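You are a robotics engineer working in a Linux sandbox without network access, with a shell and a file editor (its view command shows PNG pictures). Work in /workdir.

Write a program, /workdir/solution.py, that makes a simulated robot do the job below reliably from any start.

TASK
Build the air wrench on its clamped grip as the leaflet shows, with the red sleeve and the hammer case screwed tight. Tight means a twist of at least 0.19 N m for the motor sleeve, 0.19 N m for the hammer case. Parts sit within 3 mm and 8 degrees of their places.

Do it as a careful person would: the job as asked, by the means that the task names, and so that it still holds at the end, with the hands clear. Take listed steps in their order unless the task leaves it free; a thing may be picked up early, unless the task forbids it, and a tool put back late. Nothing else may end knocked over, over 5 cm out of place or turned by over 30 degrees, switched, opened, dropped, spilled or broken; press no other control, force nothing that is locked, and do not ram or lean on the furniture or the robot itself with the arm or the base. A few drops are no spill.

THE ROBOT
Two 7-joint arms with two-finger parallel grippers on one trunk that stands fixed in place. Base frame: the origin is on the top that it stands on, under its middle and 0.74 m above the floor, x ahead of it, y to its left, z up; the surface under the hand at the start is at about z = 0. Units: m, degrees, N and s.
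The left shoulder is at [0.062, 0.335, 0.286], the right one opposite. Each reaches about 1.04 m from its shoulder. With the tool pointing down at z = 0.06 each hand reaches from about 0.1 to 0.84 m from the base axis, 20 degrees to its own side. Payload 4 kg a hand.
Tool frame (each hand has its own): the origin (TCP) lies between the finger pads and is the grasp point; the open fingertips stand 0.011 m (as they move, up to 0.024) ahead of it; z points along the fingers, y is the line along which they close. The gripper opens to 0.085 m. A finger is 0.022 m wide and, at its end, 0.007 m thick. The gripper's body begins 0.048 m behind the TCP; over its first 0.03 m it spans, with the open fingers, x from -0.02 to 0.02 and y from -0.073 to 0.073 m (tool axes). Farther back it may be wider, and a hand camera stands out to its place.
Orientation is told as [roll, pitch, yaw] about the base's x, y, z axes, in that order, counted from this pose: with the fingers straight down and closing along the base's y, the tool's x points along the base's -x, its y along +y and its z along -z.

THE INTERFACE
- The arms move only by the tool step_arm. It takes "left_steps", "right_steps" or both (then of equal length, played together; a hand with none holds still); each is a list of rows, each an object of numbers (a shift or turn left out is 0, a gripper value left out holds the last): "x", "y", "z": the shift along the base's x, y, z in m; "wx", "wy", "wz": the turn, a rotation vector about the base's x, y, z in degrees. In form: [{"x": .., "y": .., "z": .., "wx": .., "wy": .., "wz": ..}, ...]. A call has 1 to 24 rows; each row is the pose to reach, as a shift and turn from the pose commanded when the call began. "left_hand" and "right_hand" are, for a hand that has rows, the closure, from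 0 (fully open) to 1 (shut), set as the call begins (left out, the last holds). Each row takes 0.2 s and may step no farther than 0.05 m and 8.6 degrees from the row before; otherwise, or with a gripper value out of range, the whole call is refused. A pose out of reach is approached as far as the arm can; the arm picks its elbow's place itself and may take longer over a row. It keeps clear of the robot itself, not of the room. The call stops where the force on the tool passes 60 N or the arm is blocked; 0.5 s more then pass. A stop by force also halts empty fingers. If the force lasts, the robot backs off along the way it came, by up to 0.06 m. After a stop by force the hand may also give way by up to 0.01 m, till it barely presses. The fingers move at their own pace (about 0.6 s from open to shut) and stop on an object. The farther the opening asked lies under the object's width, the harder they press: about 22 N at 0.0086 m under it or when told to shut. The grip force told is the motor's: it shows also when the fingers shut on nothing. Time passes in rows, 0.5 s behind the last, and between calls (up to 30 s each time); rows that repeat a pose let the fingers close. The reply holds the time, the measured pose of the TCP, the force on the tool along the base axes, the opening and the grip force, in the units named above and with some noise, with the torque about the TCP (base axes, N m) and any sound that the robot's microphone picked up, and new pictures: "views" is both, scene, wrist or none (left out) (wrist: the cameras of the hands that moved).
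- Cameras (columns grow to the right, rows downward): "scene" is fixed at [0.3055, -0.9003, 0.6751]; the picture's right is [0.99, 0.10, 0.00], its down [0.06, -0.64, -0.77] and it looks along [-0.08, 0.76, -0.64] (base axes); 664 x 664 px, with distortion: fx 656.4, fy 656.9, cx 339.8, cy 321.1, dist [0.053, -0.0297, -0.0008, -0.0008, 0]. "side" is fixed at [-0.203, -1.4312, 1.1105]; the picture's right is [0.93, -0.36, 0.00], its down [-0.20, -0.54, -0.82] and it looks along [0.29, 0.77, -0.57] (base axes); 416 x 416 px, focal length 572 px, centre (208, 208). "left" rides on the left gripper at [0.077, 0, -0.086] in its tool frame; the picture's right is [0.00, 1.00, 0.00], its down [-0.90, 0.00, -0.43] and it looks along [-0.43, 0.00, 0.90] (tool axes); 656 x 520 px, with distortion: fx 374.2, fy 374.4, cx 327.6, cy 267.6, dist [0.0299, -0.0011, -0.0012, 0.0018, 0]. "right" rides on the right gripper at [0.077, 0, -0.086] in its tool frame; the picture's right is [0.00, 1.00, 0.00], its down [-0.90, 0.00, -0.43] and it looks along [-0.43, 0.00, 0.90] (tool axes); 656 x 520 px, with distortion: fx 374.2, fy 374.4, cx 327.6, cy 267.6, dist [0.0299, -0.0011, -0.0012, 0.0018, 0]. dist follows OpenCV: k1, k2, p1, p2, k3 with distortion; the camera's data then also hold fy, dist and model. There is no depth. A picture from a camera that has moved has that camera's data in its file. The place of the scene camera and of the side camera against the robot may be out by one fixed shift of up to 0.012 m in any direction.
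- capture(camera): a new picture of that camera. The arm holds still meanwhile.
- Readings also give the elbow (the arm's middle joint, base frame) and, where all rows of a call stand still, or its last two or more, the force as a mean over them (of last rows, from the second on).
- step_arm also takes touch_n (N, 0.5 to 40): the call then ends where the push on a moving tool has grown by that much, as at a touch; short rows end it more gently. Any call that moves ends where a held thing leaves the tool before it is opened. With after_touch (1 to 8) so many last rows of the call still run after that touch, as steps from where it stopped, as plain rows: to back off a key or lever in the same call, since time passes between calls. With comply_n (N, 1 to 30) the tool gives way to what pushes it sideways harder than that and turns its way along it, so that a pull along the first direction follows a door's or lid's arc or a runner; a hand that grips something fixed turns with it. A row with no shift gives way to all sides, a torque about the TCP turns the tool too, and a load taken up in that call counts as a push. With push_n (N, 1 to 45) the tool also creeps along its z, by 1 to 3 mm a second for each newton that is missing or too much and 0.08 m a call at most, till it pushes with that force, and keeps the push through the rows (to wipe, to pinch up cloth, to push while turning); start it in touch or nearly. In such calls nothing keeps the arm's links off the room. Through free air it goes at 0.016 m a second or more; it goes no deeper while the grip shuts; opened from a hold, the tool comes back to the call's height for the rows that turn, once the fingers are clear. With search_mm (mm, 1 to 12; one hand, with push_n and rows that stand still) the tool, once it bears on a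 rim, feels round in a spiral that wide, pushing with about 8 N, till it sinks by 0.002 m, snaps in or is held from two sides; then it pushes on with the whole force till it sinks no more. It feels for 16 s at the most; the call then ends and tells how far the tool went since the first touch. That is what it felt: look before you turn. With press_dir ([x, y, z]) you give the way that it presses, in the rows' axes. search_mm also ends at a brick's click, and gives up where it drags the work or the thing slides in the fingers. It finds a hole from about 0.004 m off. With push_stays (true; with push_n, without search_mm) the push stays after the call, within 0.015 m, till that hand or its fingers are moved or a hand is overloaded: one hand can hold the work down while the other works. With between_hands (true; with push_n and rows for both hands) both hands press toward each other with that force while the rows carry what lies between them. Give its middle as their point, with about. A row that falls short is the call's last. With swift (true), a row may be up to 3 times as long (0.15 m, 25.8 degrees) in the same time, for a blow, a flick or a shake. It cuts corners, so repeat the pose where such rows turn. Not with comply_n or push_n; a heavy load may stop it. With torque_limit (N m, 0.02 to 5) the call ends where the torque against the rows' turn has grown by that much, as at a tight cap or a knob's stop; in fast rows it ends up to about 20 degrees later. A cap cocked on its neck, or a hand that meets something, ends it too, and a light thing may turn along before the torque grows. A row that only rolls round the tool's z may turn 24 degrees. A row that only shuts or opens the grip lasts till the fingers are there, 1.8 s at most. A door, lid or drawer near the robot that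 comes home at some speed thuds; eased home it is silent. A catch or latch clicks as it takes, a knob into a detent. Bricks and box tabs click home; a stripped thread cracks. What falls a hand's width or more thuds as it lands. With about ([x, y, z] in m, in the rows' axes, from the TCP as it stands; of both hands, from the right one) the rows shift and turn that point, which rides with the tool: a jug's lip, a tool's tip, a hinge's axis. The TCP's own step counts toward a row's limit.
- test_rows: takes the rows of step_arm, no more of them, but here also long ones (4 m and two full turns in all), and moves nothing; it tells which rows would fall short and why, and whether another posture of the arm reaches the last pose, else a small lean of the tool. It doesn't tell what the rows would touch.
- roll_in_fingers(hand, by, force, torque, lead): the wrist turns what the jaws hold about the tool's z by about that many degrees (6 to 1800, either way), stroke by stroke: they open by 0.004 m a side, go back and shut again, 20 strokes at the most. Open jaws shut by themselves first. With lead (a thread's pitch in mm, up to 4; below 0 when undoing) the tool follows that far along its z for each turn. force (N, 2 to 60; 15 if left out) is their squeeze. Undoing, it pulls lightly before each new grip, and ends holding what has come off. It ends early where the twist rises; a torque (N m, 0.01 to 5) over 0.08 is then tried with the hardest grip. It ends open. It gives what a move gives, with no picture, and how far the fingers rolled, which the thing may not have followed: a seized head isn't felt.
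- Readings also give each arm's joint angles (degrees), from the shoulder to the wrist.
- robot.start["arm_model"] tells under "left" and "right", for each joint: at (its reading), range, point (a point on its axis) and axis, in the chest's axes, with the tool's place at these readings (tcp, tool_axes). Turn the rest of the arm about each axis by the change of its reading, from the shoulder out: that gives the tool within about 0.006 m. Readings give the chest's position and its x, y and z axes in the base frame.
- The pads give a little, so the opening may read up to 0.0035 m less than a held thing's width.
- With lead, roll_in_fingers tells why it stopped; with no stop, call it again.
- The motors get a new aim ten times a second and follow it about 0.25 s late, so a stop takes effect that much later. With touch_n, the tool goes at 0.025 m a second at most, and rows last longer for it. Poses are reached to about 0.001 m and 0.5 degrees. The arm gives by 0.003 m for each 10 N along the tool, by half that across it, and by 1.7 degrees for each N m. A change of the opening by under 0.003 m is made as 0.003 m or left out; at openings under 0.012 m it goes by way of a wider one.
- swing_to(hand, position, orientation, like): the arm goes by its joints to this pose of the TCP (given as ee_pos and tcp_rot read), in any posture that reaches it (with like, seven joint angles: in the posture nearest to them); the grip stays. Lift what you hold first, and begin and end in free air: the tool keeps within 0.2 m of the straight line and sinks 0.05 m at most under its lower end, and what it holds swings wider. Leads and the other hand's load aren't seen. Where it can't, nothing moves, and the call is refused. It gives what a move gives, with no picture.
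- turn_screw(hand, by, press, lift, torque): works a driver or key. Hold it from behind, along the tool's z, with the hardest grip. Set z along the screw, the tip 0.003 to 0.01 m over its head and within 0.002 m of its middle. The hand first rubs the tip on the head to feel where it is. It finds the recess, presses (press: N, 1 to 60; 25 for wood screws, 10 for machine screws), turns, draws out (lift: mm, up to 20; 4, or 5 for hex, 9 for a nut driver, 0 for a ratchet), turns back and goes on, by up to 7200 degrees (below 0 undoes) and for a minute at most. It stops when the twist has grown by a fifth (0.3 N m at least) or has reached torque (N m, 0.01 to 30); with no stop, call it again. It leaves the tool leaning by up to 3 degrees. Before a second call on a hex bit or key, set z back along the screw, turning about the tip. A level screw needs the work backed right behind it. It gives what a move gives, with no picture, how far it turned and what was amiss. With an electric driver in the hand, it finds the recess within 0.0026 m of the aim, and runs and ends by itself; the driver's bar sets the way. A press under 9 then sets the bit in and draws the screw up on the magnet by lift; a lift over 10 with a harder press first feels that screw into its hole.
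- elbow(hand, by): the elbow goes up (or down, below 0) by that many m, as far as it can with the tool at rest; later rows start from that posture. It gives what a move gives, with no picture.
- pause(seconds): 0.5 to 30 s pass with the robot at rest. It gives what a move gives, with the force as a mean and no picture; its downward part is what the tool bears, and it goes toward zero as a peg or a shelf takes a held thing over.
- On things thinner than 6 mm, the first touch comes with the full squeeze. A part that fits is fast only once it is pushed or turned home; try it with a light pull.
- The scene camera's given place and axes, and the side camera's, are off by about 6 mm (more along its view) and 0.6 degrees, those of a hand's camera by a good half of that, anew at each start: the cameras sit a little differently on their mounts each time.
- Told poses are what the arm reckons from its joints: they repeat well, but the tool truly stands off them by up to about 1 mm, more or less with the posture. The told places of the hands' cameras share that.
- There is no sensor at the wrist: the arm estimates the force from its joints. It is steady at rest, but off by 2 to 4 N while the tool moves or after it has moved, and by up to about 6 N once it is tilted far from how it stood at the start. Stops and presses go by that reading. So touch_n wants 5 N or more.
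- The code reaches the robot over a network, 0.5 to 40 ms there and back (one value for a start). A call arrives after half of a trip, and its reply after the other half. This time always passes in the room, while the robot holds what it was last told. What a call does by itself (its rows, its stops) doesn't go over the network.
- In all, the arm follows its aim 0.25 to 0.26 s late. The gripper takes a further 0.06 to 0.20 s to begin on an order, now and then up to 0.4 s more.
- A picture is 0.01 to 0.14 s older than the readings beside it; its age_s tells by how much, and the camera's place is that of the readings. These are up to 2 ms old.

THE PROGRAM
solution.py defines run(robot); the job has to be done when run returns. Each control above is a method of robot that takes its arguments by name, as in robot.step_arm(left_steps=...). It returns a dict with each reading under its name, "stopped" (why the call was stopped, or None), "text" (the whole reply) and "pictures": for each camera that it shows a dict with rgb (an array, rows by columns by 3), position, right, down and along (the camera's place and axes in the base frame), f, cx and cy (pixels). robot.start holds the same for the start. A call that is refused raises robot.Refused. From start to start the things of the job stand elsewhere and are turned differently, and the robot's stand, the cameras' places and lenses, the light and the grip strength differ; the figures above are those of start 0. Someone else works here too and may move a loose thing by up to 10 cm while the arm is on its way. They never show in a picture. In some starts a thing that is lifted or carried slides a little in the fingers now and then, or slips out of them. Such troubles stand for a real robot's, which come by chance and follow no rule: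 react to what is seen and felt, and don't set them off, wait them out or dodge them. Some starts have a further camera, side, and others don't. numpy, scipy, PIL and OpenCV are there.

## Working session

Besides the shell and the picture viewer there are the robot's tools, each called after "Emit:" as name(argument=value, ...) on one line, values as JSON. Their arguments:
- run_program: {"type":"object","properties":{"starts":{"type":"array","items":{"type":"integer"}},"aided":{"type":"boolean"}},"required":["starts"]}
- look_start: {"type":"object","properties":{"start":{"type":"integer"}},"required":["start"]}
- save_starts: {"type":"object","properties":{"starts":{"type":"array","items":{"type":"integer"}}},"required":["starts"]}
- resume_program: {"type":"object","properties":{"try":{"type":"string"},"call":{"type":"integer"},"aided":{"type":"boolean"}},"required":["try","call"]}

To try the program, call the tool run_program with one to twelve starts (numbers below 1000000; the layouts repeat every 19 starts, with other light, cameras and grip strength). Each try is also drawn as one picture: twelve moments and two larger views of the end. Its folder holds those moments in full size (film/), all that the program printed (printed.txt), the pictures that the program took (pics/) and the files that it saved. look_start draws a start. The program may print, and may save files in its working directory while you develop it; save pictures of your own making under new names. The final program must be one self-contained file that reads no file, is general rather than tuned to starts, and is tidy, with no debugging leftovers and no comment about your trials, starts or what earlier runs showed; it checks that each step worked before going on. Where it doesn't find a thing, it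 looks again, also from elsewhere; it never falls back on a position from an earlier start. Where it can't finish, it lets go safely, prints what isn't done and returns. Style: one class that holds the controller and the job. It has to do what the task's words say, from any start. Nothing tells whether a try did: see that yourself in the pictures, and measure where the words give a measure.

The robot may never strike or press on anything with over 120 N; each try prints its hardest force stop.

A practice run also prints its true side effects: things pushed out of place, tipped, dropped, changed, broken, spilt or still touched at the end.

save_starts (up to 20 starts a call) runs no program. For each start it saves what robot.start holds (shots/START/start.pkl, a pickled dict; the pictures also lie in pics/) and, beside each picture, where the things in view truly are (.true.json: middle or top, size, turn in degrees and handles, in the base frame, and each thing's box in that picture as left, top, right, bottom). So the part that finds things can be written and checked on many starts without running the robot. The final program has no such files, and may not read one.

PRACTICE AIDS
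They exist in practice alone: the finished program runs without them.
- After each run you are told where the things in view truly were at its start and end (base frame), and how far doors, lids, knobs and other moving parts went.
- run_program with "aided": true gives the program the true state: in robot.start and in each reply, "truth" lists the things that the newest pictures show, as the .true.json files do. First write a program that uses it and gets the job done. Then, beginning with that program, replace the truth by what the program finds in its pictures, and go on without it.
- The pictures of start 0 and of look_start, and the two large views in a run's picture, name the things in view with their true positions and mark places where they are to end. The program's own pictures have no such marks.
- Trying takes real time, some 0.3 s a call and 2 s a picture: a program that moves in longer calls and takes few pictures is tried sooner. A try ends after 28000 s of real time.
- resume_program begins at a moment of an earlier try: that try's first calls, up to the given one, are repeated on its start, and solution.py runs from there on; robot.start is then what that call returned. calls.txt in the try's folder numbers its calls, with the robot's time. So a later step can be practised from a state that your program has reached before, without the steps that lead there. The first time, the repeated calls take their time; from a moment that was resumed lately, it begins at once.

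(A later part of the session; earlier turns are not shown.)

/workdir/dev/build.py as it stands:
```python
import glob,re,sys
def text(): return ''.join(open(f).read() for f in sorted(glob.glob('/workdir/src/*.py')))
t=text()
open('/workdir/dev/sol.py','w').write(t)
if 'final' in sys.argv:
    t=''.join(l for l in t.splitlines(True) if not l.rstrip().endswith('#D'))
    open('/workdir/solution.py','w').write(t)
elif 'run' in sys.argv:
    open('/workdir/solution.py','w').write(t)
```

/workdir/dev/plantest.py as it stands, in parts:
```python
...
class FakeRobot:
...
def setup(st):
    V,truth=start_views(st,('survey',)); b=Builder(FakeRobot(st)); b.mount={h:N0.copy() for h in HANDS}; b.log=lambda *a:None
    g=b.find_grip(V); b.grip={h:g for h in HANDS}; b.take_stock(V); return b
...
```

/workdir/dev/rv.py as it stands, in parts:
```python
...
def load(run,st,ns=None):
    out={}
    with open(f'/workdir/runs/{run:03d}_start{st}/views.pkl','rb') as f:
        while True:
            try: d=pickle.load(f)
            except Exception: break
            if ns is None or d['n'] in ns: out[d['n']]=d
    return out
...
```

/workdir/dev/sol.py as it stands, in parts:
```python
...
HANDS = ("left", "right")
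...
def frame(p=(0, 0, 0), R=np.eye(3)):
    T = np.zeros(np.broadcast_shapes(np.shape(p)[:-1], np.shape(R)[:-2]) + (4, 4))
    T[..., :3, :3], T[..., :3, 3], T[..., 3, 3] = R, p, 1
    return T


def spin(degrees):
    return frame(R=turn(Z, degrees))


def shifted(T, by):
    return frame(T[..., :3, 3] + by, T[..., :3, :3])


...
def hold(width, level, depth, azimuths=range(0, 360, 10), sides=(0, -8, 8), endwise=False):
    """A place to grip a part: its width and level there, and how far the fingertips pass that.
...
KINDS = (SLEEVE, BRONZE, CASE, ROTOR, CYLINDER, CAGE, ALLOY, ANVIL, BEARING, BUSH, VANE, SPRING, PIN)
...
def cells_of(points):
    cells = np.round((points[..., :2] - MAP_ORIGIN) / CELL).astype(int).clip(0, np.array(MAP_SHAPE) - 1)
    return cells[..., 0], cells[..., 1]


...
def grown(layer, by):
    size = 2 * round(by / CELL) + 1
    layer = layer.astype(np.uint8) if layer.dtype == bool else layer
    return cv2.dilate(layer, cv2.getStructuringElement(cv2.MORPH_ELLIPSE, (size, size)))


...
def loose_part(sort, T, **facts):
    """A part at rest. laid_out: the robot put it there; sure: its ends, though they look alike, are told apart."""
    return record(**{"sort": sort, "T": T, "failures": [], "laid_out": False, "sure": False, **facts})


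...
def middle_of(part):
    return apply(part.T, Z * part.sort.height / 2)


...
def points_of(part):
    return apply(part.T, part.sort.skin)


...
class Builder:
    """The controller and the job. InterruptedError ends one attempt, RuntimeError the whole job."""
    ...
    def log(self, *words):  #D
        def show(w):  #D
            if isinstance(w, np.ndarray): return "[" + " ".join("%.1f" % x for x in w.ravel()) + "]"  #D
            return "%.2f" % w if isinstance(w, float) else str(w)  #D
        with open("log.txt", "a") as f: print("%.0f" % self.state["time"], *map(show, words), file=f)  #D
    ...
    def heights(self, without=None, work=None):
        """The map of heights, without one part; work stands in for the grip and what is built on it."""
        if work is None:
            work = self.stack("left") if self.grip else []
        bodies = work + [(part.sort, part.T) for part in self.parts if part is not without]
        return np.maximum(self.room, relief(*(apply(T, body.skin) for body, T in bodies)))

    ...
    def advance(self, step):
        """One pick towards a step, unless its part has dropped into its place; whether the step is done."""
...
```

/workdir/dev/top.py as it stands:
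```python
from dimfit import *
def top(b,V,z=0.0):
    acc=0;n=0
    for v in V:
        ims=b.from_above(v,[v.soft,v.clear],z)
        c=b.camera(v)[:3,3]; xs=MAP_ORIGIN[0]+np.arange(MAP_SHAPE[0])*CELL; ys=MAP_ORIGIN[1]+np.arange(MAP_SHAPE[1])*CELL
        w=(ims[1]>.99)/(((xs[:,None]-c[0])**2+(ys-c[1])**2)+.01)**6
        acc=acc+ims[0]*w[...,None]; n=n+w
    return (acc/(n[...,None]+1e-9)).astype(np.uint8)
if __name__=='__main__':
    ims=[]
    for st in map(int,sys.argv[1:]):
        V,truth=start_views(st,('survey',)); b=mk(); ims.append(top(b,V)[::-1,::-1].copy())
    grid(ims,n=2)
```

```bash
cd /workdir; grep -h -n "REFUSED\|no way" runs/017_start1010/log.txt | cut -c1-200; python3 - <<'E'
import glob,re
for f in sorted(glob.glob('runs/01[3-7]_start*/log.txt')):
    L=open(f).read().splitlines(); part=None
    for i,l in enumerate(L):
        m=re.match(r'(\d+) PICK ([a-z ]+) ',l)
        if m: part=m.group(2); g=re.findall(r'\[([^\]]*)\]',l)[1]
        if ' search ' in l:
            prev=[x for x in L[max(0,i-3):i] if '  in ' in x]
            print(f.split('/')[1][:14], part, '['+g+']', '|', prev[-1].strip()[:90] if prev else None, '|', l.split('search')[1][:70].replace('stopped in row 3',''))
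E
```

```text
722:1460 REFUSED it found no way there; nothing moved [-24.9 1.2 8.3 104.1 -0.1 74.8 33.1] [72.1 61.5 0.0 46.9 -27.3 67.7 -93.6]
724:1464 REFUSED it found no way there; nothing moved [23.3 31.5 3.5 75.4 -13.2 71.3 -30.6] [72.1 61.5 0.0 46.9 -27.3 67.7 -93.6]
726:1466 REFUSED it found no way there; nothing moved [47.4 46.5 0.9 61.0 -19.3 69.4 -62.6] [72.1 61.5 0.0 46.9 -27.3 67.7 -93.6]
728:1468 REFUSED it found no way there; nothing moved [59.7 53.9 0.0 54.3 -22.7 68.1 -78.2] [72.1 61.5 0.0 46.9 -27.3 67.7 -93.6]
729:1468 MISHAP the left arm finds no way
731:1469 REFUSED it found no way there; nothing moved [59.7 52.0 0.2 50.7 -22.3 73.2 -80.2] [68.1 61.7 0.0 51.8 -39.3 65.8 97.2]
733:1476 REFUSED it found no way there; nothing moved [63.3 57.1 -1.2 51.0 -29.8 69.4 8.2] [68.1 61.7 0.0 51.8 -39.3 65.8 97.2]
735:1479 REFUSED it found no way there; nothing moved [65.9 59.4 0.0 51.6 -35.1 67.6 53.1] [68.1 61.7 0.0 51.8 -39.3 65.8 97.2]
737:1481 REFUSED it found no way there; nothing moved [66.4 60.6 -1.5 51.9 -36.0 66.1 74.9] [68.1 61.7 0.0 51.8 -39.3 65.8 97.2]
738:1481 MISHAP the left arm finds no way
741:1488 REFUSED it found no way there; nothing moved [-32.5 2.8 3.7 102.6 -0.2 74.7 36.3] [12.8 29.9 0.0 138.8 15.2 51.6 4.5]
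743:1490 REFUSED it found no way there; nothing moved [-10.2 16.2 1.3 120.9 7.6 62.9 20.1] [12.8 29.9 0.0 138.8 15.2 51.6 4.5]
745:1492 REFUSED it found no way there; nothing moved [1.2 22.9 0.6 130.0 11.5 57.0 12.3] [12.8 29.9 0.0 138.8 15.2 51.6 4.5]
747:1492 REFUSED it found no way there; nothing moved [6.4 26.4 -0.6 134.6 13.8 54.2 7.5] [12.8 29.9 0.0 138.8 15.2 51.6 4.5]
748:1492 MISHAP the right arm finds no way
760:1514 REFUSED it found no way there; nothing moved [-34.7 19.9 -0.7 137.5 -2.0 53.8 -108.9] [28.6 16.6 0.0 126.6 -15.0 41.6 123.1]
774:1557 REFUSED it found no way there; nothing moved [83.5 31.0 2.9 128.3 -61.7 -29.5 25.3] [39.8 30.3 0.0 90.1 -50.7 78.2 -60.2]
775:1557 REFUSED it found no way there; nothing moved [83.5 31.0 2.9 128.3 -61.7 -29.5 25.3] [61.6 30.6 1.4 109.2 -56.2 24.4 -17.4]
013_start0 cylinder [180.0 0.0 0.0] | 330   in True 67.32 want 52.50 [0.2 -0.9] [2.8 -3.8 2.4] |  61.64 None ion: [0.0001, 0.0001, 0.2855]
013_start0 cylinder [180.0 0.0 0.0] | 348   in True 58.84 want 52.50 [0.5 -1.8] [-0.1 0.6 -1.4] |  52.73 None t position: [0.0001, 0.0001, 0.2855]
013_start0 vane [180.0 0.0 -4.5] | 569   in True 91.94 want 74.00 [-0.2 -1.0] [0.7 -0.3 1.5] |  90.36 None ion: [0.0001, 0.0001, 0.2855]
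013_start0 vane [180.0 0.0 -4.5] | 588   in True 87.17 want 74.00 [2.7 0.3] [-0.3 -1.3 -0.2] |  85.04 None ion: [0.0001, 0.0001, 0.2855]
013_start0 vane [180.0 0.0 -4.5] | 607   in True 85.14 want 74.00 [1.2 1.8] [-0.2 -1.0 1.2] |  84.35 None ion: [0.0001, 0.0001, 0.2855]
013_start0 vane [180.0 0.0 -4.5] | 626   in True 84.49 want 74.00 [2.9 2.0] [-1.2 -1.2 1.4] |  83.74 None ion: [0.0001, 0.0001, 0.2855]
013_start1009 vane [180.0 0.0 -4.5] | 671   in True 94.87 want 74.00 [0.2 -0.6] [1.2 -0.7 2.1] |  93.47 None position: [0.0, -0.0, 0.2856]
013_start1009 vane [180.0 0.0 -4.5] | 690   in True 93.70 want 74.00 [0.8 -0.3] [1.2 -0.3 4.2] |  92.78 None position: [0.0, -0.0, 0.2856]
013_start1009 vane [180.0 0.0 -4.5] | 708   in True 92.88 want 74.00 [1.8 -0.9] [0.7 -0.9 2.6] |  92.28 None 
013_start1009 vane [180.0 0.0 -4.5] | 728   in True 92.71 want 74.00 [-0.1 0.2] [2.4 0.2 3.5] |  91.47 None position: [0.0, -0.0, 0.2856]
013_start1009 vane [180.0 0.0 -4.5] | 781   in True 93.31 want 74.00 [0.8 -1.2] [2.0 -0.1 4.2] |  92.34 None position: [0.0, -0.0, 0.2856]
013_start1009 vane [180.0 0.0 -4.5] | 800   in True 91.96 want 74.00 [2.5 -0.6] [2.0 -1.4 4.5] |  91.22 None position: [0.0, -0.0, 0.2856]
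013_start1009 vane [180.0 0.0 -4.5] | 818   in True 91.84 want 74.00 [1.5 1.9] [1.0 -0.4 3.7] |  90.48 None position: [0.0, -0.0, 0.2856]
013_start1009 vane [180.0 0.0 -4.5] | 837   in True 90.56 want 74.00 [2.7 3.2] [1.2 -0.2 3.8] |  89.63 None position: [0.0, -0.0, 0.2856]
013_start1009 vane [180.0 0.0 -4.5] | 894   in True 92.77 want 74.00 [0.2 -0.8] [1.4 -0.6 2.9] |  91.69 None position: [0.0, -0.0, 0.2856]
013_start1009 vane [180.0 0.0 -4.5] | 912   in True 91.78 want 74.00 [1.3 0.7] [2.0 -1.4 1.3] |  91.20 None position: [0.0, -0.0, 0.2856]
013_start1009 vane [180.0 0.0 -4.5] | 931   in True 91.93 want 74.00 [1.5 1.7] [1.2 -0.5 3.3] |  90.30 None 
013_start1009 vane [180.0 0.0 -4.5] | 950   in True 90.58 want 74.00 [-0.2 1.8] [3.5 -0.6 5.0] |  89.31 None position: [0.0, -0.0, 0.2856]
013_start1009 vane [180.0 0.0 -4.5] | 1001   in True 92.26 want 74.00 [-0.2 -0.4] [1.3 -0.3 3.1] |  91.27 None position: [0.0, -0.0, 0.2856]
013_start1009 vane [180.0 0.0 -4.5] | 1020   in True 91.59 want 74.00 [0.9 0.2] [2.5 -1.1 2.7] |  91.03 None 
013_start1009 vane [180.0 0.0 -4.5] | 1038   in True 91.31 want 74.00 [-0.6 1.9] [1.3 -0.4 2.1] |  89.94 None position: [0.0, -0.0, 0.2856]
013_start1009 vane [180.0 0.0 -4.5] | 1058   in True 90.03 want 74.00 [1.7 2.6] [1.0 -1.4 3.0] |  89.39 None position: [0.0, -0.0, 0.2856]
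013_start1009 vane [180.0 0.0 -4.5] | 1113   in True 90.81 want 74.00 [0.2 -0.9] [2.2 -0.6 3.7] |  90.20 None position: [0.0, -0.0, 0.2856]
013_start1009 vane [180.0 0.0 -4.5] | 1131   in True 90.32 want 74.00 [1.4 -0.5] [1.6 0.3 2.8] |  89.84 None position: [0.0, -0.0, 0.2856]
013_start1009 vane [180.0 0.0 -4.5] | 1150   in True 90.14 want 74.00 [0.9 1.7] [0.7 -2.7 3.9] |  88.64 None position: [0.0, -0.0, 0.2856]
013_start1009 vane [180.0 0.0 -4.5] | 1169   in True 89.11 want 74.00 [-0.3 2.1] [1.2 -0.7 2.2] |  88.24 None position: [0.0, -0.0, 0.2856]
013_start1009 vane [180.0 0.0 -4.5] | 1223   in True 90.93 want 74.00 [-0.5 0.9] [0.2 -0.6 2.0] |  90.45 None position: [0.0, -0.0, 0.2856]
013_start1009 vane [180.0 0.0 -4.5] | 1241   in True 90.47 want 74.00 [0.3 2.4] [1.3 -0.2 3.7] |  88.93 None position: [0.0, -0.0, 0.2856]
013_start1009 vane [180.0 0.0 -4.5] | 1260   in True 89.24 want 74.00 [-2.4 1.0] [0.8 -0.9 2.6] |  88.64 None position: [0.0, -0.0, 0.2856]
013_start1009 vane [180.0 0.0 -4.5] | 1279   in True 88.98 want 74.00 [-0.8 3.2] [0.5 -1.3 2.5] |  88.15 None 
013_start1009 vane [180.0 0.0 -4.5] | 1329   in True 92.47 want 74.00 [-0.6 -0.4] [0.4 0.1 3.1] |  91.37 None position: [0.0, -0.0, 0.2856]
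013_start1009 vane [180.0 0.0 -4.5] | 1347   in True 91.38 want 74.00 [-0.0 -0.5] [0.1 -0.5 3.1] |  90.68 None position: [0.0, -0.0, 0.2856]
013_start1009 vane [180.0 0.0 -4.5] | 1366   in True 90.99 want 74.00 [1.9 0.2] [-0.2 1.0 3.3] |  90.07 None position: [0.0, -0.0, 0.2856]
013_start1009 vane [180.0 0.0 -4.5] | 1385   in True 90.69 want 74.00 [3.5 1.2] [-1.6 -1.2 2.9] |  89.28 None position: [0.0, -0.0, 0.2856]
013_start1009 vane [180.0 0.0 -4.5] | 1437   in True 89.91 want 74.00 [-0.1 -0.6] [1.3 0.0 3.2] |  89.09 None position: [0.0, -0.0, 0.2856]
013_start1009 vane [180.0 0.0 -4.5] | 1455   in True 89.35 want 74.00 [1.7 1.0] [-0.3 -1.6 2.5] |  88.03 None position: [0.0, -0.0, 0.2856]
013_start1009 vane [180.0 0.0 -4.5] | 1474   in True 88.53 want 74.00 [2.4 2.5] [0.2 -0.4 4.6] |  86.97 None 
013_start1009 vane [180.0 0.0 -4.5] | 1492   in True 87.35 want 74.00 [2.5 0.4] [1.6 0.4 3.5] |  86.59 None position: [0.0, -0.0, 0.2856]
013_start1009 vane [180.0 0.0 -4.5] | 1546   in True 87.70 want 74.00 [-0.0 -0.6] [1.0 -0.3 1.5] |  87.37 None position: [0.0, -0.0, 0.2856]
013_start1009 vane [180.0 0.0 -4.5] | 1564   in True 87.20 want 74.00 [2.1 -0.4] [2.5 0.6 3.3] |  86.69 None position: [0.0, -0.0, 0.2856]
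013_start1009 vane [180.0 0.0 -4.5] | 1583   in True 86.94 want 74.00 [2.5 0.7] [-0.3 0.3 3.8] |  85.98 None position: [0.0, -0.0, 0.2856]
013_start1009 vane [180.0 0.0 -4.5] | 1602   in True 86.69 want 74.00 [3.2 2.3] [-0.4 -0.8 1.5] |  85.96 None position: [0.0, -0.0, 0.2856]
013_start1009 vane [180.0 0.0 -4.5] | 1654   in True 92.26 want 74.00 [-0.4 -0.5] [0.0 -0.4 3.4] |  91.21 None position: [0.0, -0.0, 0.2856]
013_start1009 vane [180.0 0.0 -4.5] | 1672   in True 91.62 want 74.00 [0.8 2.1] [1.0 -1.4 3.9] |  90.19 None position: [0.0, -0.0, 0.2856]
013_start1009 vane [180.0 0.0 -4.5] | 1691   in True 90.50 want 74.00 [1.1 4.0] [-0.2 -2.8 4.1] |  88.91 None position: [0.0, -0.0, 0.2856]
013_start1009 vane [180.0 0.0 -4.5] | 1710   in True 89.83 want 74.00 [0.8 5.6] [1.7 -2.9 2.5] |  87.81 None position: [0.0, -0.0, 0.2856]
013_start1009 vane [180.0 0.0 -4.5] | 1791   in True 91.97 want 74.00 [-0.2 -0.0] [-0.3 -0.2 2.7] |  91.27 None position: [0.0, -0.0, 0.2856]
013_start1009 vane [180.0 0.0 -4.5] | 1809   in True 91.39 want 74.00 [0.8 -0.1] [1.3 -1.2 3.2] |  90.28 None position: [0.0, -0.0, 0.2856]
013_start1009 vane [180.0 0.0 -4.5] | 1828   in True 90.69 want 74.00 [1.9 2.4] [-2.1 -1.2 3.2] |  89.34 None position: [0.0, -0.0, 0.2856]
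013_start1009 vane [180.0 0.0 -4.5] | 1847   in True 90.02 want 74.00 [2.4 6.4] [0.8 -0.9 3.5] |  88.17 None position: [0.0, -0.0, 0.2856]
013_start1009 vane [180.0 0.0 -4.5] | 1900   in True 91.38 want 74.00 [-0.1 -0.3] [0.9 -0.8 2.1] |  90.80 None position: [0.0, -0.0, 0.2856]
013_start1009 vane [180.0 0.0 -4.5] | 1918   in True 90.89 want 74.00 [1.6 0.2] [1.4 -0.9 2.3] |  90.14 None position: [0.0, -0.0, 0.2856]
013_start1009 vane [180.0 0.0 -4.5] | 1937   in True 90.54 want 74.00 [1.9 2.2] [-0.5 0.7 2.9] |  89.82 None position: [0.0, -0.0, 0.2856]
013_start1009 vane [180.0 0.0 -4.5] | 1956   in True 89.93 want 74.00 [1.5 2.8] [0.1 0.4 3.3] |  89.29 None position: [0.0, -0.0, 0.2856]
013_start1009 vane [180.0 0.0 -4.5] | 2009   in True 92.05 want 74.00 [0.8 -0.8] [0.8 -1.1 1.9] |  91.41 None position: [0.0, -0.0, 0.2856]
013_start1009 vane [180.0 0.0 -4.5] | 2027   in True 91.58 want 74.00 [1.4 1.7] [0.8 -1.3 2.8] |  90.68 None position: [0.0, -0.0, 0.2856]
013_start1009 vane [180.0 0.0 -4.5] | 2046   in True 90.98 want 74.00 [-1.3 0.8] [0.7 0.5 2.8] |  90.28 None position: [0.0, -0.0, 0.2856]
013_start1009 vane [180.0 0.0 -4.5] | 2065   in True 90.73 want 74.00 [1.0 2.8] [-0.4 -2.2 3.2] |  89.62 None position: [0.0, -0.0, 0.2856]
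013_start1009 vane [180.0 0.0 -4.5] | 2113   in True 91.96 want 74.00 [0.5 -0.2] [1.0 1.1 2.3] |  90.97 None position: [0.0, -0.0, 0.2856]
013_start1009 vane [180.0 0.0 -4.5] | 2131   in True 91.19 want 74.00 [1.3 -0.1] [0.3 -0.1 4.9] |  90.78 None position: [0.0, -0.0, 0.2856]
013_start1009 vane [180.0 0.0 -4.5] | 2150   in True 91.07 want 74.00 [1.8 0.3] [0.6 -0.1 3.7] |  89.87 None position: [0.0, -0.0, 0.2856]
013_start1009 vane [180.0 0.0 -4.5] | 2169   in True 90.77 want 74.00 [3.5 1.4] [0.0 1.4 6.2] |  90.28 None 
013_start1009 vane [180.0 0.0 -4.5] | 2220   in True 91.18 want 74.00 [-0.1 -0.9] [1.6 1.7 2.8] |  90.09 None position: [0.0, -0.0, 0.2856]
013_start1009 vane [180.0 0.0 -4.5] | 2238   in True 90.29 want 74.00 [1.9 1.3] [0.8 0.6 3.8] |  89.49 None position: [0.0, -0.0, 0.2856]
013_start1009 vane [180.0 0.0 -4.5] | 2258   in True 90.39 want 74.00 [2.4 3.3] [0.9 0.8 4.7] |  88.83 None position: [0.0, -0.0, 0.2856]
013_start1009 vane [180.0 0.0 -4.5] | 2277   in True 89.15 want 74.00 [-0.5 2.9] [1.3 -2.8 1.9] |  88.28 None position: [0.0, -0.0, 0.2856]
013_start1009 vane [180.0 0.0 -4.5] | 2331   in True 89.20 want 74.00 [0.5 -0.7] [1.4 0.3 2.1] |  88.53 None position: [0.0, -0.0, 0.2856]
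013_start1009 vane [180.0 0.0 -4.5] | 2349   in True 88.73 want 74.00 [1.5 0.6] [1.7 -0.1 3.4] |  87.96 None position: [0.0, -0.0, 0.2856]
013_start1009 vane [180.0 0.0 -4.5] | 2368   in True 88.65 want 74.00 [1.2 3.2] [0.0 -1.9 3.4] |  87.48 None position: [0.0, -0.0, 0.2856]
013_start1009 vane [180.0 0.0 -4.5] | 2387   in True 88.18 want 74.00 [2.0 5.7] [0.0 -2.1 1.7] |  85.91 None position: [0.0, -0.0, 0.2856]
013_start1009 vane [180.0 0.0 -4.5] | 2437   in True 91.87 want 74.00 [0.1 -0.6] [0.1 1.4 2.5] |  90.87 None position: [0.0, -0.0, 0.2856]
013_start1009 vane [180.0 0.0 -4.5] | 2455   in True 91.17 want 74.00 [0.8 -0.4] [0.5 0.0 2.2] |  90.29 None position: [0.0, -0.0, 0.2856]
013_start1009 vane [180.0 0.0 -4.5] | 2474   in True 90.80 want 74.00 [1.3 2.0] [0.4 -0.6 2.5] |  89.43 None position: [0.0, -0.0, 0.2856]
013_start1009 vane [180.0 0.0 -4.5] | 2493   in True 90.32 want 74.00 [1.5 5.0] [0.9 -1.3 2.4] |  88.17 None position: [0.0, -0.0, 0.2856]
013_start1009 vane [180.0 0.0 -4.5] | 2546   in True 90.97 want 74.00 [0.6 -0.4] [1.5 0.5 2.9] |  90.22 None position: [0.0, -0.0, 0.2856]
013_start1009 vane [180.0 0.0 -4.5] | 2565   in True 90.64 want 74.00 [2.3 1.7] [1.5 0.3 3.2] |  89.77 None position: [0.0, -0.0, 0.2856]
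013_start1009 vane [180.0 0.0 -4.5] | 2584   in True 90.05 want 74.00 [1.6 3.1] [-0.8 0.3 2.0] |  89.23 None position: [0.0, -0.0, 0.2856]
013_start1009 vane [180.0 0.0 -4.5] | 2602   in True 89.77 want 74.00 [4.6 4.9] [-0.8 -0.7 4.0] |  87.49 None position: [0.0, -0.0, 0.2856]
013_start1009 vane [180.0 0.0 -4.5] | 2665   in True 88.98 want 74.00 [0.7 -0.3] [0.6 -0.1 2.3] |  88.57 None position: [0.0, -0.0, 0.2856]
013_start1009 vane [180.0 0.0 -4.5] | 2683   in True 88.87 want 74.00 [2.0 0.8] [-0.5 1.1 2.3] |  88.22 None position: [0.0, -0.0, 0.2856]
013_start1009 vane [180.0 0.0 -4.5] | 2702   in True 89.10 want 74.00 [3.4 3.2] [-0.4 -0.2 2.0] |  87.60 None position: [0.0, -0.0, 0.2856]
013_start1009 vane [180.0 0.0 -4.5] | 2720   in True 87.91 want 74.00 [3.0 4.1] [-0.6 0.9 3.3] |  87.23 None 
013_start1009 vane [180.0 0.0 -4.5] | 2774   in True 91.87 want 74.00 [0.3 0.2] [1.7 0.9 0.8] |  90.89 None position: [0.0, -0.0, 0.2856]
013_start1009 vane [180.0 0.0 -4.5] | 2792   in True 91.09 want 74.00 [0.9 2.2] [0.1 1.3 3.5] |  89.88 None position: [0.0, -0.0, 0.2856]
013_start1009 vane [180.0 0.0 -4.5] | 2811   in True 90.31 want 74.00 [2.0 4.4] [-0.6 -0.8 1.1] |  88.83 None position: [0.0, -0.0, 0.2856]
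013_start1009 vane [180.0 0.0 -4.5] | 2830   in True 89.62 want 74.00 [1.6 6.4] [0.3 -1.3 1.6] |  87.77 None 
013_start1009 vane [180.0 0.0 -4.5] | 2896   in True 91.76 want 74.00 [0.4 -0.5] [0.7 1.1 1.7] |  90.90 None position: [0.0, -0.0, 0.2856]
013_start1009 vane [180.0 0.0 -4.5] | 2914   in True 91.30 want 74.00 [-1.7 0.1] [1.3 0.8 3.3] |  90.35 None position: [0.0, -0.0, 0.2856]
013_start1009 vane [180.0 0.0 -4.5] | 2933   in True 90.86 want 74.00 [-2.4 2.0] [2.3 0.0 2.0] |  89.83 None position: [0.0, -0.0, 0.2856]
013_start1009 vane [180.0 0.0 -4.5] | 2952   in True 90.97 want 74.00 [-0.8 4.6] [1.1 -2.0 3.7] |  88.93 None position: [0.0, -0.0, 0.2856]
013_start1009 vane [0.0 0.0 4.5] | 3044   in True 91.31 want 74.00 [-0.1 1.0] [0.9 -1.3 1.4] |  90.38 None position: [0.0, -0.0, 0.2856]
013_start1009 vane [0.0 0.0 4.5] | 3062   in True 90.68 want 74.00 [0.8 1.9] [0.8 0.5 3.1] |  89.41 None position: [0.0, -0.0, 0.2856]
013_start1009 vane [0.0 0.0 4.5] | 3081   in True 89.91 want 74.00 [1.9 3.3] [1.0 -1.0 0.8] |  88.75 None position: [0.0, -0.0, 0.2856]
013_start1009 vane [0.0 0.0 4.5] | 3100   in True 89.05 want 74.00 [3.4 5.8] [-1.2 -2.4 0.6] |  87.52 None position: [0.0, -0.0, 0.2856]
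013_start1009 vane [0.0 0.0 4.5] | 3161   in True 91.51 want 74.00 [-0.0 -0.0] [0.4 -1.1 1.3] |  90.32 None position: [0.0, -0.0, 0.2856]
013_start1009 vane [0.0 0.0 4.5] | 3179   in True 89.91 want 74.00 [-0.2 3.2] [1.1 1.0 1.2] |  88.71 None position: [0.0, -0.0, 0.2856]
013_start1009 vane [0.0 0.0 4.5] | 3198   in True 89.20 want 74.00 [-3.3 4.2] [1.3 0.1 1.1] |  88.02 None position: [0.0, -0.0, 0.2856]
013_start1009 vane [0.0 0.0 4.5] | 3217   in True 87.70 want 74.00 [-4.2 7.0] [0.4 -0.3 2.0] |  86.42 None position: [0.0, -0.0, 0.2856]
013_start1012 rotor [40.0 0.0 0.0] | 326   in True 44.79 want 40.30 [0.4 1.0] [-1.3 1.4 -3.8] |  44.19 None est position: [0.0001, -0.0, 0.2859]
013_start1012 rotor [40.0 0.0 0.0] | 345   in True 44.30 want 40.30 [1.7 -0.3] [-2.6 1.8 -3.3] |  42.99 None est position: [0.0001, -0.0, 0.2859]
013_start1012 rotor [40.0 0.0 0.0] | 364   in True 43.09 want 40.30 [-2.0 1.1] [0.0 -0.3 -3.4] |  42.98 None est position: [0.0001, -0.0, 0.2859]
013_start1012 rotor [40.0 0.0 0.0] | 383   in True 43.08 want 40.30 [-3.2 -1.0] [-0.4 -0.2 -3.8] |  42.49 None est position: [0.0001, -0.0, 0.2859]
013_start1012 cylinder [0.0 0.0 0.0] | 488   in True 100.21 want 52.50 [0.8 0.5] [-0.9 0.8 -2.7] |  53.21  (right hand): it sank and bears again, or is h
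013_start1012 vane [180.0 0.0 4.5] | 1236   in True 91.59 want 74.00 [0.6 0.2] [-0.7 3.1 2.1] |  65.15  (left hand): it sank and bears again, or is he
013_start1013 vane [180.0 0.0 -4.5] | 634   in True 88.54 want 74.00 [0.3 -0.6] [1.0 0.7 1.2] |  87.99 None tion: [-0.0002, -0.0, 0.2859]
013_start1013 vane [180.0 0.0 -4.5] | 652   in True 88.49 want 74.00 [0.9 0.8] [0.2 -0.6 1.0] |  88.06 None tion: [-0.0002, -0.0, 0.2859]
013_start1013 vane [180.0 0.0 -4.5] | 671   in True 88.34 want 74.00 [2.3 1.5] [-0.1 1.1 0.7] |  88.29 None tion: [-0.0002, -0.0, 0.2859]
013_start1013 vane [180.0 0.0 -4.5] | 690   in True 88.48 want 74.00 [4.0 2.3] [0.3 0.5 -0.3] |  87.70 None tion: [-0.0002, -0.0, 0.2859]
013_start14 vane [180.0 0.0 -4.5] | 400   in True 92.39 want 74.00 [0.7 -0.4] [-1.1 0.5 1.7] |  91.74 None ion: [0.0001, 0.0001, 0.2858]
013_start14 vane [180.0 0.0 -4.5] | 418   in True 92.22 want 74.00 [1.5 2.3] [-0.7 -1.6 0.9] |  91.41 None ion: [0.0001, 0.0001, 0.2858]
013_start14 vane [180.0 0.0 -4.5] | 437   in True 92.14 want 74.00 [2.6 5.1] [0.0 -1.4 1.4] |  91.54 None ion: [0.0001, 0.0001, 0.2858]
013_start14 vane [180.0 0.0 -4.5] | 456   in True 91.65 want 74.00 [5.6 6.5] [-1.0 -0.1 1.0] |  91.00 None ion: [0.0001, 0.0001, 0.2858]
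013_start16 vane [180.0 0.0 -4.5] | 410   in True 92.22 want 74.00 [0.8 -1.6] [0.8 1.5 0.5] |  91.83 None  position: [0.0, 0.0, 0.2858]
013_start16 vane [180.0 0.0 -4.5] | 429   in True 92.04 want 74.00 [1.6 -0.7] [0.7 -0.3 -2.1] |  91.94 None  position: [0.0, 0.0, 0.2858]
013_start16 vane [180.0 0.0 -4.5] | 448   in True 92.14 want 74.00 [2.5 0.4] [-0.4 0.9 1.0] |  91.14 None  position: [0.0, 0.0, 0.2858]
013_start16 vane [180.0 0.0 -4.5] | 467   in True 91.64 want 74.00 [2.0 0.2] [0.1 0.4 1.9] |  91.03 None  position: [0.0, 0.0, 0.2858]
016_start3002 cylinder [180.0 0.0 0.0] | 208   in True 98.97 want 52.50 [-0.1 -0.6] [-0.4 0.7 -0.8] |  47.87 None hest position: [0.0001, 0.0, 0.2858]
016_start3003 vane [0.0 0.0 4.5] | 363   in True 91.07 want 74.00 [0.7 0.0] [-0.7 1.4 -2.0] |  67.94  (left hand): it sank and bears again, or is he
016_start3005 pin [190.0 0.0 0.0] | 634   in True 151.24 want 136.00 [0.3 0.2] [-0.4 -0.8 0.6] |  135.44 None ion: [0.0001, 0.0001, 0.2857]
016_start3006 vane [0.0 0.0 4.5] | 378   in True 92.28 want 74.00 [-0.1 0.7] [2.1 1.9 2.4] |  67.95  (left hand): it sank and bears again, or is he
016_start3009 alloy plate [0.0 0.0 0.0] | 623   in True 101.17 want 92.50 [0.1 0.7] [-0.1 0.3 0.8] |  93.17  (right hand): it sank and bears again, or is h
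016_start3010 vane [0.0 0.0 4.5] | 431   in True 90.35 want 74.00 [-0.1 -0.1] [0.2 -0.3 2.2] |  64.47 None on: [0.0001, -0.0001, 0.2857]
016_start3012 cylinder [180.0 0.0 0.0] | 231   in True 100.22 want 52.50 [0.3 0.1] [-0.9 -0.2 -0.5] |  53.22  (left hand): it sank and bears again, or is he
016_start3012 vane [0.0 0.0 4.5] | 402   in True 93.13 want 74.00 [-0.7 0.9] [0.2 -0.2 3.6] |  68.29  (left hand): it sank and bears again, or is he
017_start1001 cylinder [180.0 0.0 0.0] | 224   in True 100.76 want 52.50 [-0.7 0.0] [-0.2 0.2 -1.9] |  53.56  (right hand): it sank and bears again, or is h
017_start1001 vane [0.0 0.0 4.5] | 333   in True 86.19 want 74.00 [0.3 0.1] [-0.5 1.2 -0.6] |  68.41  (right hand): it sank and bears again, or is h
017_start1001 vane [180.0 0.0 4.5] | 635   in True 92.76 want 74.00 [-0.6 -0.7] [-0.7 1.1 -2.3] |  68.04  (left hand): it sank and bears again, or is he
017_start1001 pin [240.0 0.0 0.0] | 1650   in True 151.54 want 136.00 [-0.0 -0.7] [-0.5 2.2 -0.8] |  135.04  (left hand): it sank and bears again, or is h
017_start1002 cylinder [180.0 0.0 0.0] | 361   in True 99.07 want 52.50 [-0.6 0.4] [-0.3 -1.4 -1.5] |  52.57  (left hand): it sank and bears again, or is he
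017_start1003 cylinder [0.0 0.0 0.0] | 279   in True 103.18 want 52.50 [-1.3 -0.4] [0.0 0.1 -2.3] |  53.46  (right hand): it sank and bears again, or is h
017_start1003 vane [0.0 0.0 4.5] | 571   in True 86.93 want 74.00 [0.0 -0.6] [0.9 -1.6 0.7] |  64.87  (left hand): it sank and bears again, or is he
017_start1004 vane [180.0 0.0 4.5] | 714   in True 91.74 want 74.00 [-0.2 0.2] [-0.8 0.7 2.4] |  67.49  (left hand): it sank and bears again, or is he
017_start1005 bronze plate [0.0 0.0 -8.0] | 247   in True 103.36 want 40.50 [0.2 -0.4] [0.4 0.3 -3.8] |  57.02  (left hand): it sank and bears again, or is he
017_start1005 bronze plate [0.0 0.0 -8.0] | 258   in True 57.02 want 40.50 [-3.5 -2.3] [0.3 -1.5 -3.2] |  56.38 None sition: [0.0002, 0.0, 0.2858]
017_start1005 bronze plate [0.0 0.0 -8.0] | 278   in True 56.58 want 40.50 [-6.1 -2.6] [0.2 -0.5 -2.7] |  54.90 None hest position: [0.0002, 0.0, 0.2858]
017_start1005 bronze plate [0.0 0.0 -8.0] | 296   in True 55.71 want 40.50 [-5.9 -1.8] [-1.7 -0.3 -1.4] |  55.52 None hest position: [0.0002, 0.0, 0.2858]
017_start1010 vane [0.0 0.0 4.5] | 433   in True 90.65 want 74.00 [-0.0 0.2] [-0.9 -2.0 0.5] |  64.03  (right hand): it sank and bears again, or is h
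017_start1015 vane [180.0 0.0 4.5] | 598   in True 91.83 want 74.00 [0.3 -0.1] [1.4 -0.7 -0.1] |  68.14  (left hand): it sank and bears again, or is he
017_start1015 alloy plate [180.0 0.0 0.0] | 858   in True 102.05 want 92.50 [0.5 0.0] [-2.8 -0.1 1.0] |  92.66  (right hand): it sank and bears again, or is h
```

```bash
cd /workdir; cat dev/plantest.py; cat dev/edit1.py; cat dev/stock.py | head -60
```

```text
from top import *
import time
class FakeRobot:
    def __init__(s,st): s.start=pickle.load(open(f'../shots/{st}/start.pkl','rb'))
def setup(st):
    V,truth=start_views(st,('survey',)); b=Builder(FakeRobot(st)); b.mount={h:N0.copy() for h in HANDS}; b.log=lambda *a:None
    g=b.find_grip(V); b.grip={h:g for h in HANDS}; b.take_stock(V); return b
if __name__=='__main__':
  for st in map(int,sys.argv[1:]):
    t0=time.time(); b=setup(st); o='%.0fs %s'%(time.time()-t0,[k.name for k in b.wanted()]); t0=time.time()
    def co(p,k,s):
        global o
        if k.target or k.cost>3: o+=' | %s %s w%d p%d s%d %.1f%s'%(p.sort.name[:4],k.hand[0],k.hold.width*1e3,k.grasp[1],k.grasp[2],k.cost,'>%d'%np.degrees(np.arccos(k.target.T[2,2].clip(-1,1))) if k.target else '')
        b.parts.remove(p)
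        if k.target: b.parts.append(k.target)
        else: s.done=True
    b.carry_out=co; b.seek=lambda s:None
    while not b.make_room(): pass
    o+=' ||'
    for s in b.steps:
        try:
            for _ in range(6):
                if b.advance(s): break
            else: o+=' LOOP'; s.done=True
        except Exception as e:
            if not isinstance(e,(InterruptedError,RuntimeError)): raise
            o+=' | NONE '+s.sort.name; s.done=True; b.trail=None
    print(st,'%.0fs'%(time.time()-t0),o,flush=True)
import re
def sub(f,a,b,n=1):
    p='/workdir/src/'+f; t=open(p).read(); assert t.count(a)>=1,(f,a); assert n==0 or t.count(a)==n,(f,a,t.count(a)); open(p,'w').write(t.replace(a,b))
def method(f,name,new):
    p='/workdir/src/'+f; t=open(p).read()
    m=re.search(r'(    @staticmethod\n)?    def %s\(.*?(?=\n\n(?:    def |    @|    # --|\ndef )|\n  #D\n|\n*\Z)'%name,t,re.S); assert m,name
    open(p,'w').write(t[:m.start()]+new.strip('\n')+t[m.end():])
from colstat import *
import time
NM={'sealed bearing':'bearing','bronze end plate':'bronze plate','alloy end plate':'alloy plate','vane rotor':'rotor','motor cylinder':'cylinder','hammer cage':'cage','cam bush':'bush','hammer pin':'pin','cam spring':'spring','drive anvil':'anvil','motor sleeve':'sleeve','vane':'vane'}
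M2=pickle.load(open('mounts2.pkl','rb'))
def mounts(run,st):
    if (run,st) in M2: return M2[run,st]
    d=load(run,st,[15])[15]; return {h:(d['mount'][h],d['grip'][h]) for h in HANDS}
def builder(run,st,d=None):
    b=mk(); b.dazzled=None; m=mounts(run,st); b.mount={h:m[h][0] for h in HANDS}; b.grip={h:frame(m[h][1][:3,3])@spin(bearing_of(m[h][1][:3,0])) for h in HANDS}
    b.bench=-.0006; b.parts=[]; b.steps=leaflet(); b.held=None; b.trail=None; b.phantoms=[]; b.traces={}; b.rest={}; b.parked=set(); b.log=lambda *w:None; b.state={'time':0}
    b.room=np.zeros(MAP_SHAPE,np.float32); b.wood=np.zeros(MAP_SHAPE,np.uint8); return b
def mview(b,d):
    d=dict(d); d['mount']=b.mount; return view(d)[1]
def stock(run,st):
    D=load(run,st,range(1,15)); b=builder(run,st); V=[mview(b,D[n]) for n in range(1,9)]; b.take_stock(V); return b,V,D
def alltruth(st,D):
    T={}
    for t in truth_of(st)+[t for n in range(1,9) for t in D[n].get('truth') or []]: T[t['name'],round(t['centre'][0],2),round(t['centre'][1],2)]=t
    return list(T.values())
if __name__=='__main__':
  R=[r for r in M2 if r not in((10,0),(10,1))]+[(16,s) for s in range(3002,3014)]
  if sys.argv[1:] in(['a'],['b']): R=R[sys.argv[1]=='b'::2]
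  elif len(sys.argv)>1: R=[r for r in R if str(r[1]) in sys.argv[1:]]
  for run,st in R:
    t0=time.time(); b,V,D=stock(run,st); truth=alltruth(st,D)
    o='%d %d %.0fs miss %s'%(run,st,time.time()-t0,[k.name for k in b.wanted()])
    for p in b.parts:
        m=middle_of(p); c=[t for t in truth if NM.get(t['name'])==p.sort.name]
        if not c: 
            if p.score<.3: o+=' %s?%d'%(p.sort.name[:4],p.score*100)
            continue
        t=min(c,key=lambda t:norm(m[:2]-t['centre'][:2])); d=norm(m[:2]-t['centre'][:2])
        yaw=wrap(bearing_of(p.T[:3,0])-t['yaw'],180) if p.sort is VANE else 0
        if d>.003 or abs(yaw)>12 or p.score<.24: o+=' | %s %d/%d d%.0f y%.0f'%(p.sort.name[:4],p.score*100,p.merit*100,d*1e3,yaw)
    print(o)
```

```bash
cd /workdir/dev; cat > posetest.py <<'E'
from plantest import *
import random, copy, os
def cached(st):
    f=f'/tmp/setup{st}.pkl'
    b=Builder(FakeRobot(st)); b.mount={h:N0.copy() for h in HANDS}; b.log=lambda *a:None
    if not os.path.exists(f):
        a=setup(st); pickle.dump((a.grip,a.room,a.wood,a.rest,[(p.sort.name,p.T) for p in a.parts]),open(f,'wb'))
    b.grip,b.room,b.wood,b.rest,P=pickle.load(open(f,'rb')); K={k.name:k for k in KINDS}
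    b.parts=[loose_part(K[n],T) for n,T in P]; return b
def trial(st,sort,way,rng,box=(0.15,0.55,-0.35,0.35)):
    b=cached(st); k=[i for i,s in enumerate(b.steps) if s.sort is sort][0]
    for s in b.steps[:k]:
        s.done=True
        p=next((p for p in b.parts if p.sort is s.sort),None)
        if p: b.parts.remove(p)
    b.parts=[p for p in b.parts if p.sort is not sort]
    H=grown(b.heights(),0.004)
    while True:
        T=frame([rng.uniform(*box[:2]),rng.uniform(*box[2:]),b.bench])@spin(rng.uniform(0,360))@way.T@spin(rng.uniform(0,360)*(sort.rolls and not way.ring))
        p=loose_part(sort,T); p.T=shifted(T,Z*(b.bench-points_of(p)[:,2].min()))
        if H[cells_of(points_of(p))].max()==0: break
    b.parts.append(p); o=[]; s=b.steps[k]
    def co(p,k,s):
        o.append('%s %s w%d p%d s%d %.1f%s'%(p.sort.name[:4],k.hand[0],k.hold.width*1e3,k.grasp[1],k.grasp[2],k.cost,'>%d'%np.degrees(np.arccos(k.target.T[2,2].clip(-1,1))) if k.target else ''))
        b.parts.remove(p)
        if k.target: b.parts.append(k.target)
        else: s.done=True
    b.carry_out=co; b.seek=lambda s:None
    try:
        for _ in range(6):
            if b.advance(s): return True,middle_of(p),o
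    except (InterruptedError,RuntimeError) as e: pass
    return False,middle_of(p),o
if __name__=='__main__':
    rng=random.Random(1); n=int(sys.argv[1])
    for sort in KINDS:
        if len(sys.argv)>2 and sort.name.split()[0] not in sys.argv[2:]: continue
        for way in sort.ways:
            R=[trial(rng.choice((0,3,6)),sort,way,rng) for _ in range(n)]
            print(sort.name,way.tilt,sum(r[0] for r in R),'/',n,[np.round(r[1][:2]*1e3).tolist() for r in R if not r[0]],next((r[2] for r in R if r[0]),None),flush=True)
E
cd /workdir; python3 dev/build.py; cd dev; (timeout 560 python3 posetest.py 6 bronze alloy bearing bush spring > o1.txt 2>&1 &) ; timeout 560 python3 posetest.py 6 cage cylinder rotor pin vane > o2.txt 2>&1; sleep 5; cat o1.txt o2.txt
```

```text
bronze plate 0 6 / 6 [] ['bron l w52 p0 s0 2.5']
rotor 0 6 / 6 [] ['roto r w12 p0 s0 0.0']
rotor 90 6 / 6 [] ['roto l w12 p90 s0 12.8>89', 'roto l w38 p55 s0 11.8>0', 'roto l w12 p0 s0 0.0']
cylinder 0 6 / 6 [] ['cyli l w52 p0 s0 1.3']
cylinder 90 6 / 6 [] ['cyli l w52 p55 s0 11.9>0', 'cyli r w52 p0 s0 0.3']
cage 0 6 / 6 [] ['cage l w44 p0 s0 0.1']
cage 180 6 / 6 [] ['cage r w44 p135 s0 13.5>89', 'cage r w44 p-45 s0 10.8>0', 'cage l w44 p0 s0 0.2']
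cage 90 6 / 6 [] ['cage l w44 p55 s0 12.9>0', 'cage r w44 p0 s0 0.2']
vane 0 6 / 6 [] ['vane r w11 p15 s0 5.3>0', 'vane r w3 p0 s4 0.9']
vane 90 5 / 6 [[538.0, -82.0]] ['vane l w11 p-45 s0 11.8>0', 'vane l w3 p0 s4 1.0']
vane 90 6 / 6 [] ['vane l w3 p-50 s-4 13.6>0', 'vane r w3 p0 s4 0.9']
pin 0 6 / 6 [] ['pin r w8 p0 s0 0.0']
pin 90 6 / 6 [] ['pin r w8 p-50 s0 11.0>0', 'pin r w8 p0 s0 0.0']
```

```bash
cd /workdir/dev; sleep 60; cat o1.txt; ps aux | grep posetest | head -3
```

```text
bronze plate 0 6 / 6 [] ['bron l w52 p0 s0 2.5']
agent     9607  0.0  0.0   7696  3004 ?        S    22:08   0:00 timeout 560 python3 posetest.py 6 bronze alloy bearing bush spring
agent     9636  0.0  0.0   1368   316 ?        D    22:10   0:00 grep posetest
```

```bash
cd /workdir; n=$(grep -n "STOP" runs/017_start1000/log.txt | head -1 | cut -d: -f1); sed -n "$((n-28)),$((n+8))p" runs/017_start1000/log.txt | cut -c1-700; cat dev/o1.txt
```

```text
88 glare 0.04 0.01
88 stock []
88 PICK bearing 0.00 [163.5 509.5 4.4] left 28.00 [240.0 -15.0 0.0] 5.49 41.00 [240.0 -160.0 4.4]
102     swing left 109.30 13.30 [-58.9 22.0 1.5 133.3 -0.4 39.6 0.6] 1.50
103     look 15
103   seen bearing 0.40 [-0.7 -0.4 0.0] [0.0 0.0 0.0]
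104     trim [-0.0 -0.4] [0.2 -0.0 -0.0]
105   at [-0.5 -0.1 -0.2] False False
106   shut 27.50 [0.1 0.4 -0.2] [0.2 1.4 0.5]
109 DRILL bearing
112 LOST bearing 0.00 [149.2 474.7 119.0]
112 MISHAP the bearing is not in the fingers
114 SEEK ['bearing'] [149.2 474.7 0.0]
116     swing left 15.50 1.50 [-56.6 -11.2 1.5 138.2 0.6 53.0 -2.3] 1.76
117     look 16
121     swing left 76.00 4.50 [-59.4 -11.1 -0.5 138.2 -0.1 52.9 73.7] 1.04
121     look 17
130     swing left 149.90 8.40 [-58.5 -11.2 0.3 138.1 0.0 53.1 -76.2] 0.43
130     look 18
130   FOUND bearing 0.43 0.79954314 [155.4 492.9 4.4] 0.00
130 PICK bearing 0.00 [155.4 492.9 4.4] left 28.00 [240.0 -15.0 0.0] 6.02 41.00 [240.0 -160.0 4.4]
137     swing left 76.40 7.00 [-60.2 20.9 -0.1 136.0 -0.1 38.3 0.2] 0.44
138     look 19
138   seen bearing 0.39 [0.1 -0.3 0.0] [0.0 0.0 0.0]
139     trim [0.2 -0.1] [-0.1 -0.3 -0.0]
141   at [0.0 0.1 -0.4] False False
142   shut 27.50 [-0.3 0.0 -0.2] [1.5 2.7 0.8]
149     swing left 88.40 4.40 [29.4 33.1 -3.4 98.0 1.3 64.1 -2.6] 39.07
149 STOP left stopped (left hand): the held thing left the tool; the commanded pose is now the measured  [143.7 287.4 41.3] [385.4 124.4 133.8] 
149 LOST bearing 0.00 [382.4 126.1 110.7]
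149 MISHAP the bearing is not in the fingers
152 SEEK ['bearing'] [382.4 126.1 0.0]
153     swing left 14.90 1.60 [31.5 17.0 -1.0 107.6 0.6 55.4 -2.8] 1.00
155     look 20
159     swing left 75.40 4.50 [31.4 17.0 -0.7 107.7 0.1 55.3 72.6] 0.91
159     look 21
168     swing left 148.70 8.30 [32.8 16.9 1.1 107.8 -0.7 55.2 -76.1] 1.21
bronze plate 0 6 / 6 [] ['bron l w52 p0 s0 2.5']
```

```bash
cd /workdir; n=$(grep -n "held up" runs/017_start1000/log.txt | head -1 | cut -d: -f1); sed -n "$((n-22)),$((n+8))p" runs/017_start1000/log.txt | cut -c1-600; cat dev/o1.txt
```

```text
233 REFUSED it found no way there; nothing moved [79.8 40.8 0.1 80.1 0.1 59.2 -12.3] [85.3 42.7 0.0 79.6 -0.0 57.7 -28.4]
234     swing right 8.40 1.10 [82.4 41.8 -0.3 79.7 0.3 58.7 -20.7] 0.37
234 REFUSED it found no way there; nothing moved [82.4 41.8 -0.3 79.7 0.3 58.7 -20.7] [85.3 42.7 0.0 79.6 -0.0 57.7 -28.4]
234 MISHAP the right arm finds no way
237 PICK bronze plate 0.00 [109.6 225.9 5.4] right 52.00 [10.0 0.0 8.0] 7.05 65.00 None
248     swing right 182.10 9.90 [84.3 34.4 -1.6 53.1 0.9 92.7 161.3] 1.60
251     look 29
251   seen bronze plate 0.44 [-0.6 -0.2 0.0] [0.0 0.0 -0.1]
251   wider bronze plate 0.44 [-0.6 -0.2 0.0] [0.0 0.0 -0.1]
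252     trim [-0.1 0.3] [0.3 -0.0 0.1]
253   at [0.3 0.3 0.2] False False
254   shut 51.70 [0.1 0.3 0.2] [-1.9 1.8 1.6]
257 DRILL bronze plate
259 LOST bronze plate 0.00 [116.8 245.3 85.7]
259 MISHAP the bronze plate is not in the fingers
262 SEEK ['bronze plate'] [116.8 245.3 0.0]
263 STOP right  [-0.1 0.3 -157.0] [113.4 238.5 135.5] t_joint angles: [82.7, 44.0, -3.3, 73.3, 2.4, 62.8, 160.6]
right_elbow: [0.1018, -0.0409, 0.5891]
right hand out of reach, approached as far as the arm can: row 1 (row 1: the arm would meet the other arm; short by 0.024 m and 0.0 degrees)
right joints allow a turn about the tool's z of: [0.0, -10.0]
chest position: [0.0, -0.0, 0.2859]
chest axes: [[1.0, 0.0, 0.0], [0.0, 1.0, 0.0], [0.0, 0.0, 1.0]]
263 MISHAP the right arm was held up
265 STOP right  [0.1 -0.7 -34.9] [113.5 237.8 140.6] ht_joint angles: [82.7, 43.7, -3.4, 73.0, 2.5, 63.4, 160.6]
right_elbow: [0.1019, -0.043, 0.5911]
right hand out of reach, approached as far as the arm can: row 2 (row 2: the arm would meet the other arm; short by 0.011 m and 0.0 degrees)
right joints allow a turn about the tool's z of: [0.0, -10.0]
chest position: [0.0, -0.0, 0.2859]
chest axes: [[1.0, 0.0, 0.0], [0.0, 1.0, 0.0], [0.0, 0.0, 1.0]]
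265 MISHAP the right arm was held up
266 STOP right  [-0.1 0.0 -40.0] [113.4 237.8 140.6] ht_joint angles: [82.7, 43.7, -3.4, 73.0, 2.5, 63.4, 160.6]
bronze plate 0 6 / 6 [] ['bron l w52 p0 s0 2.5']
```

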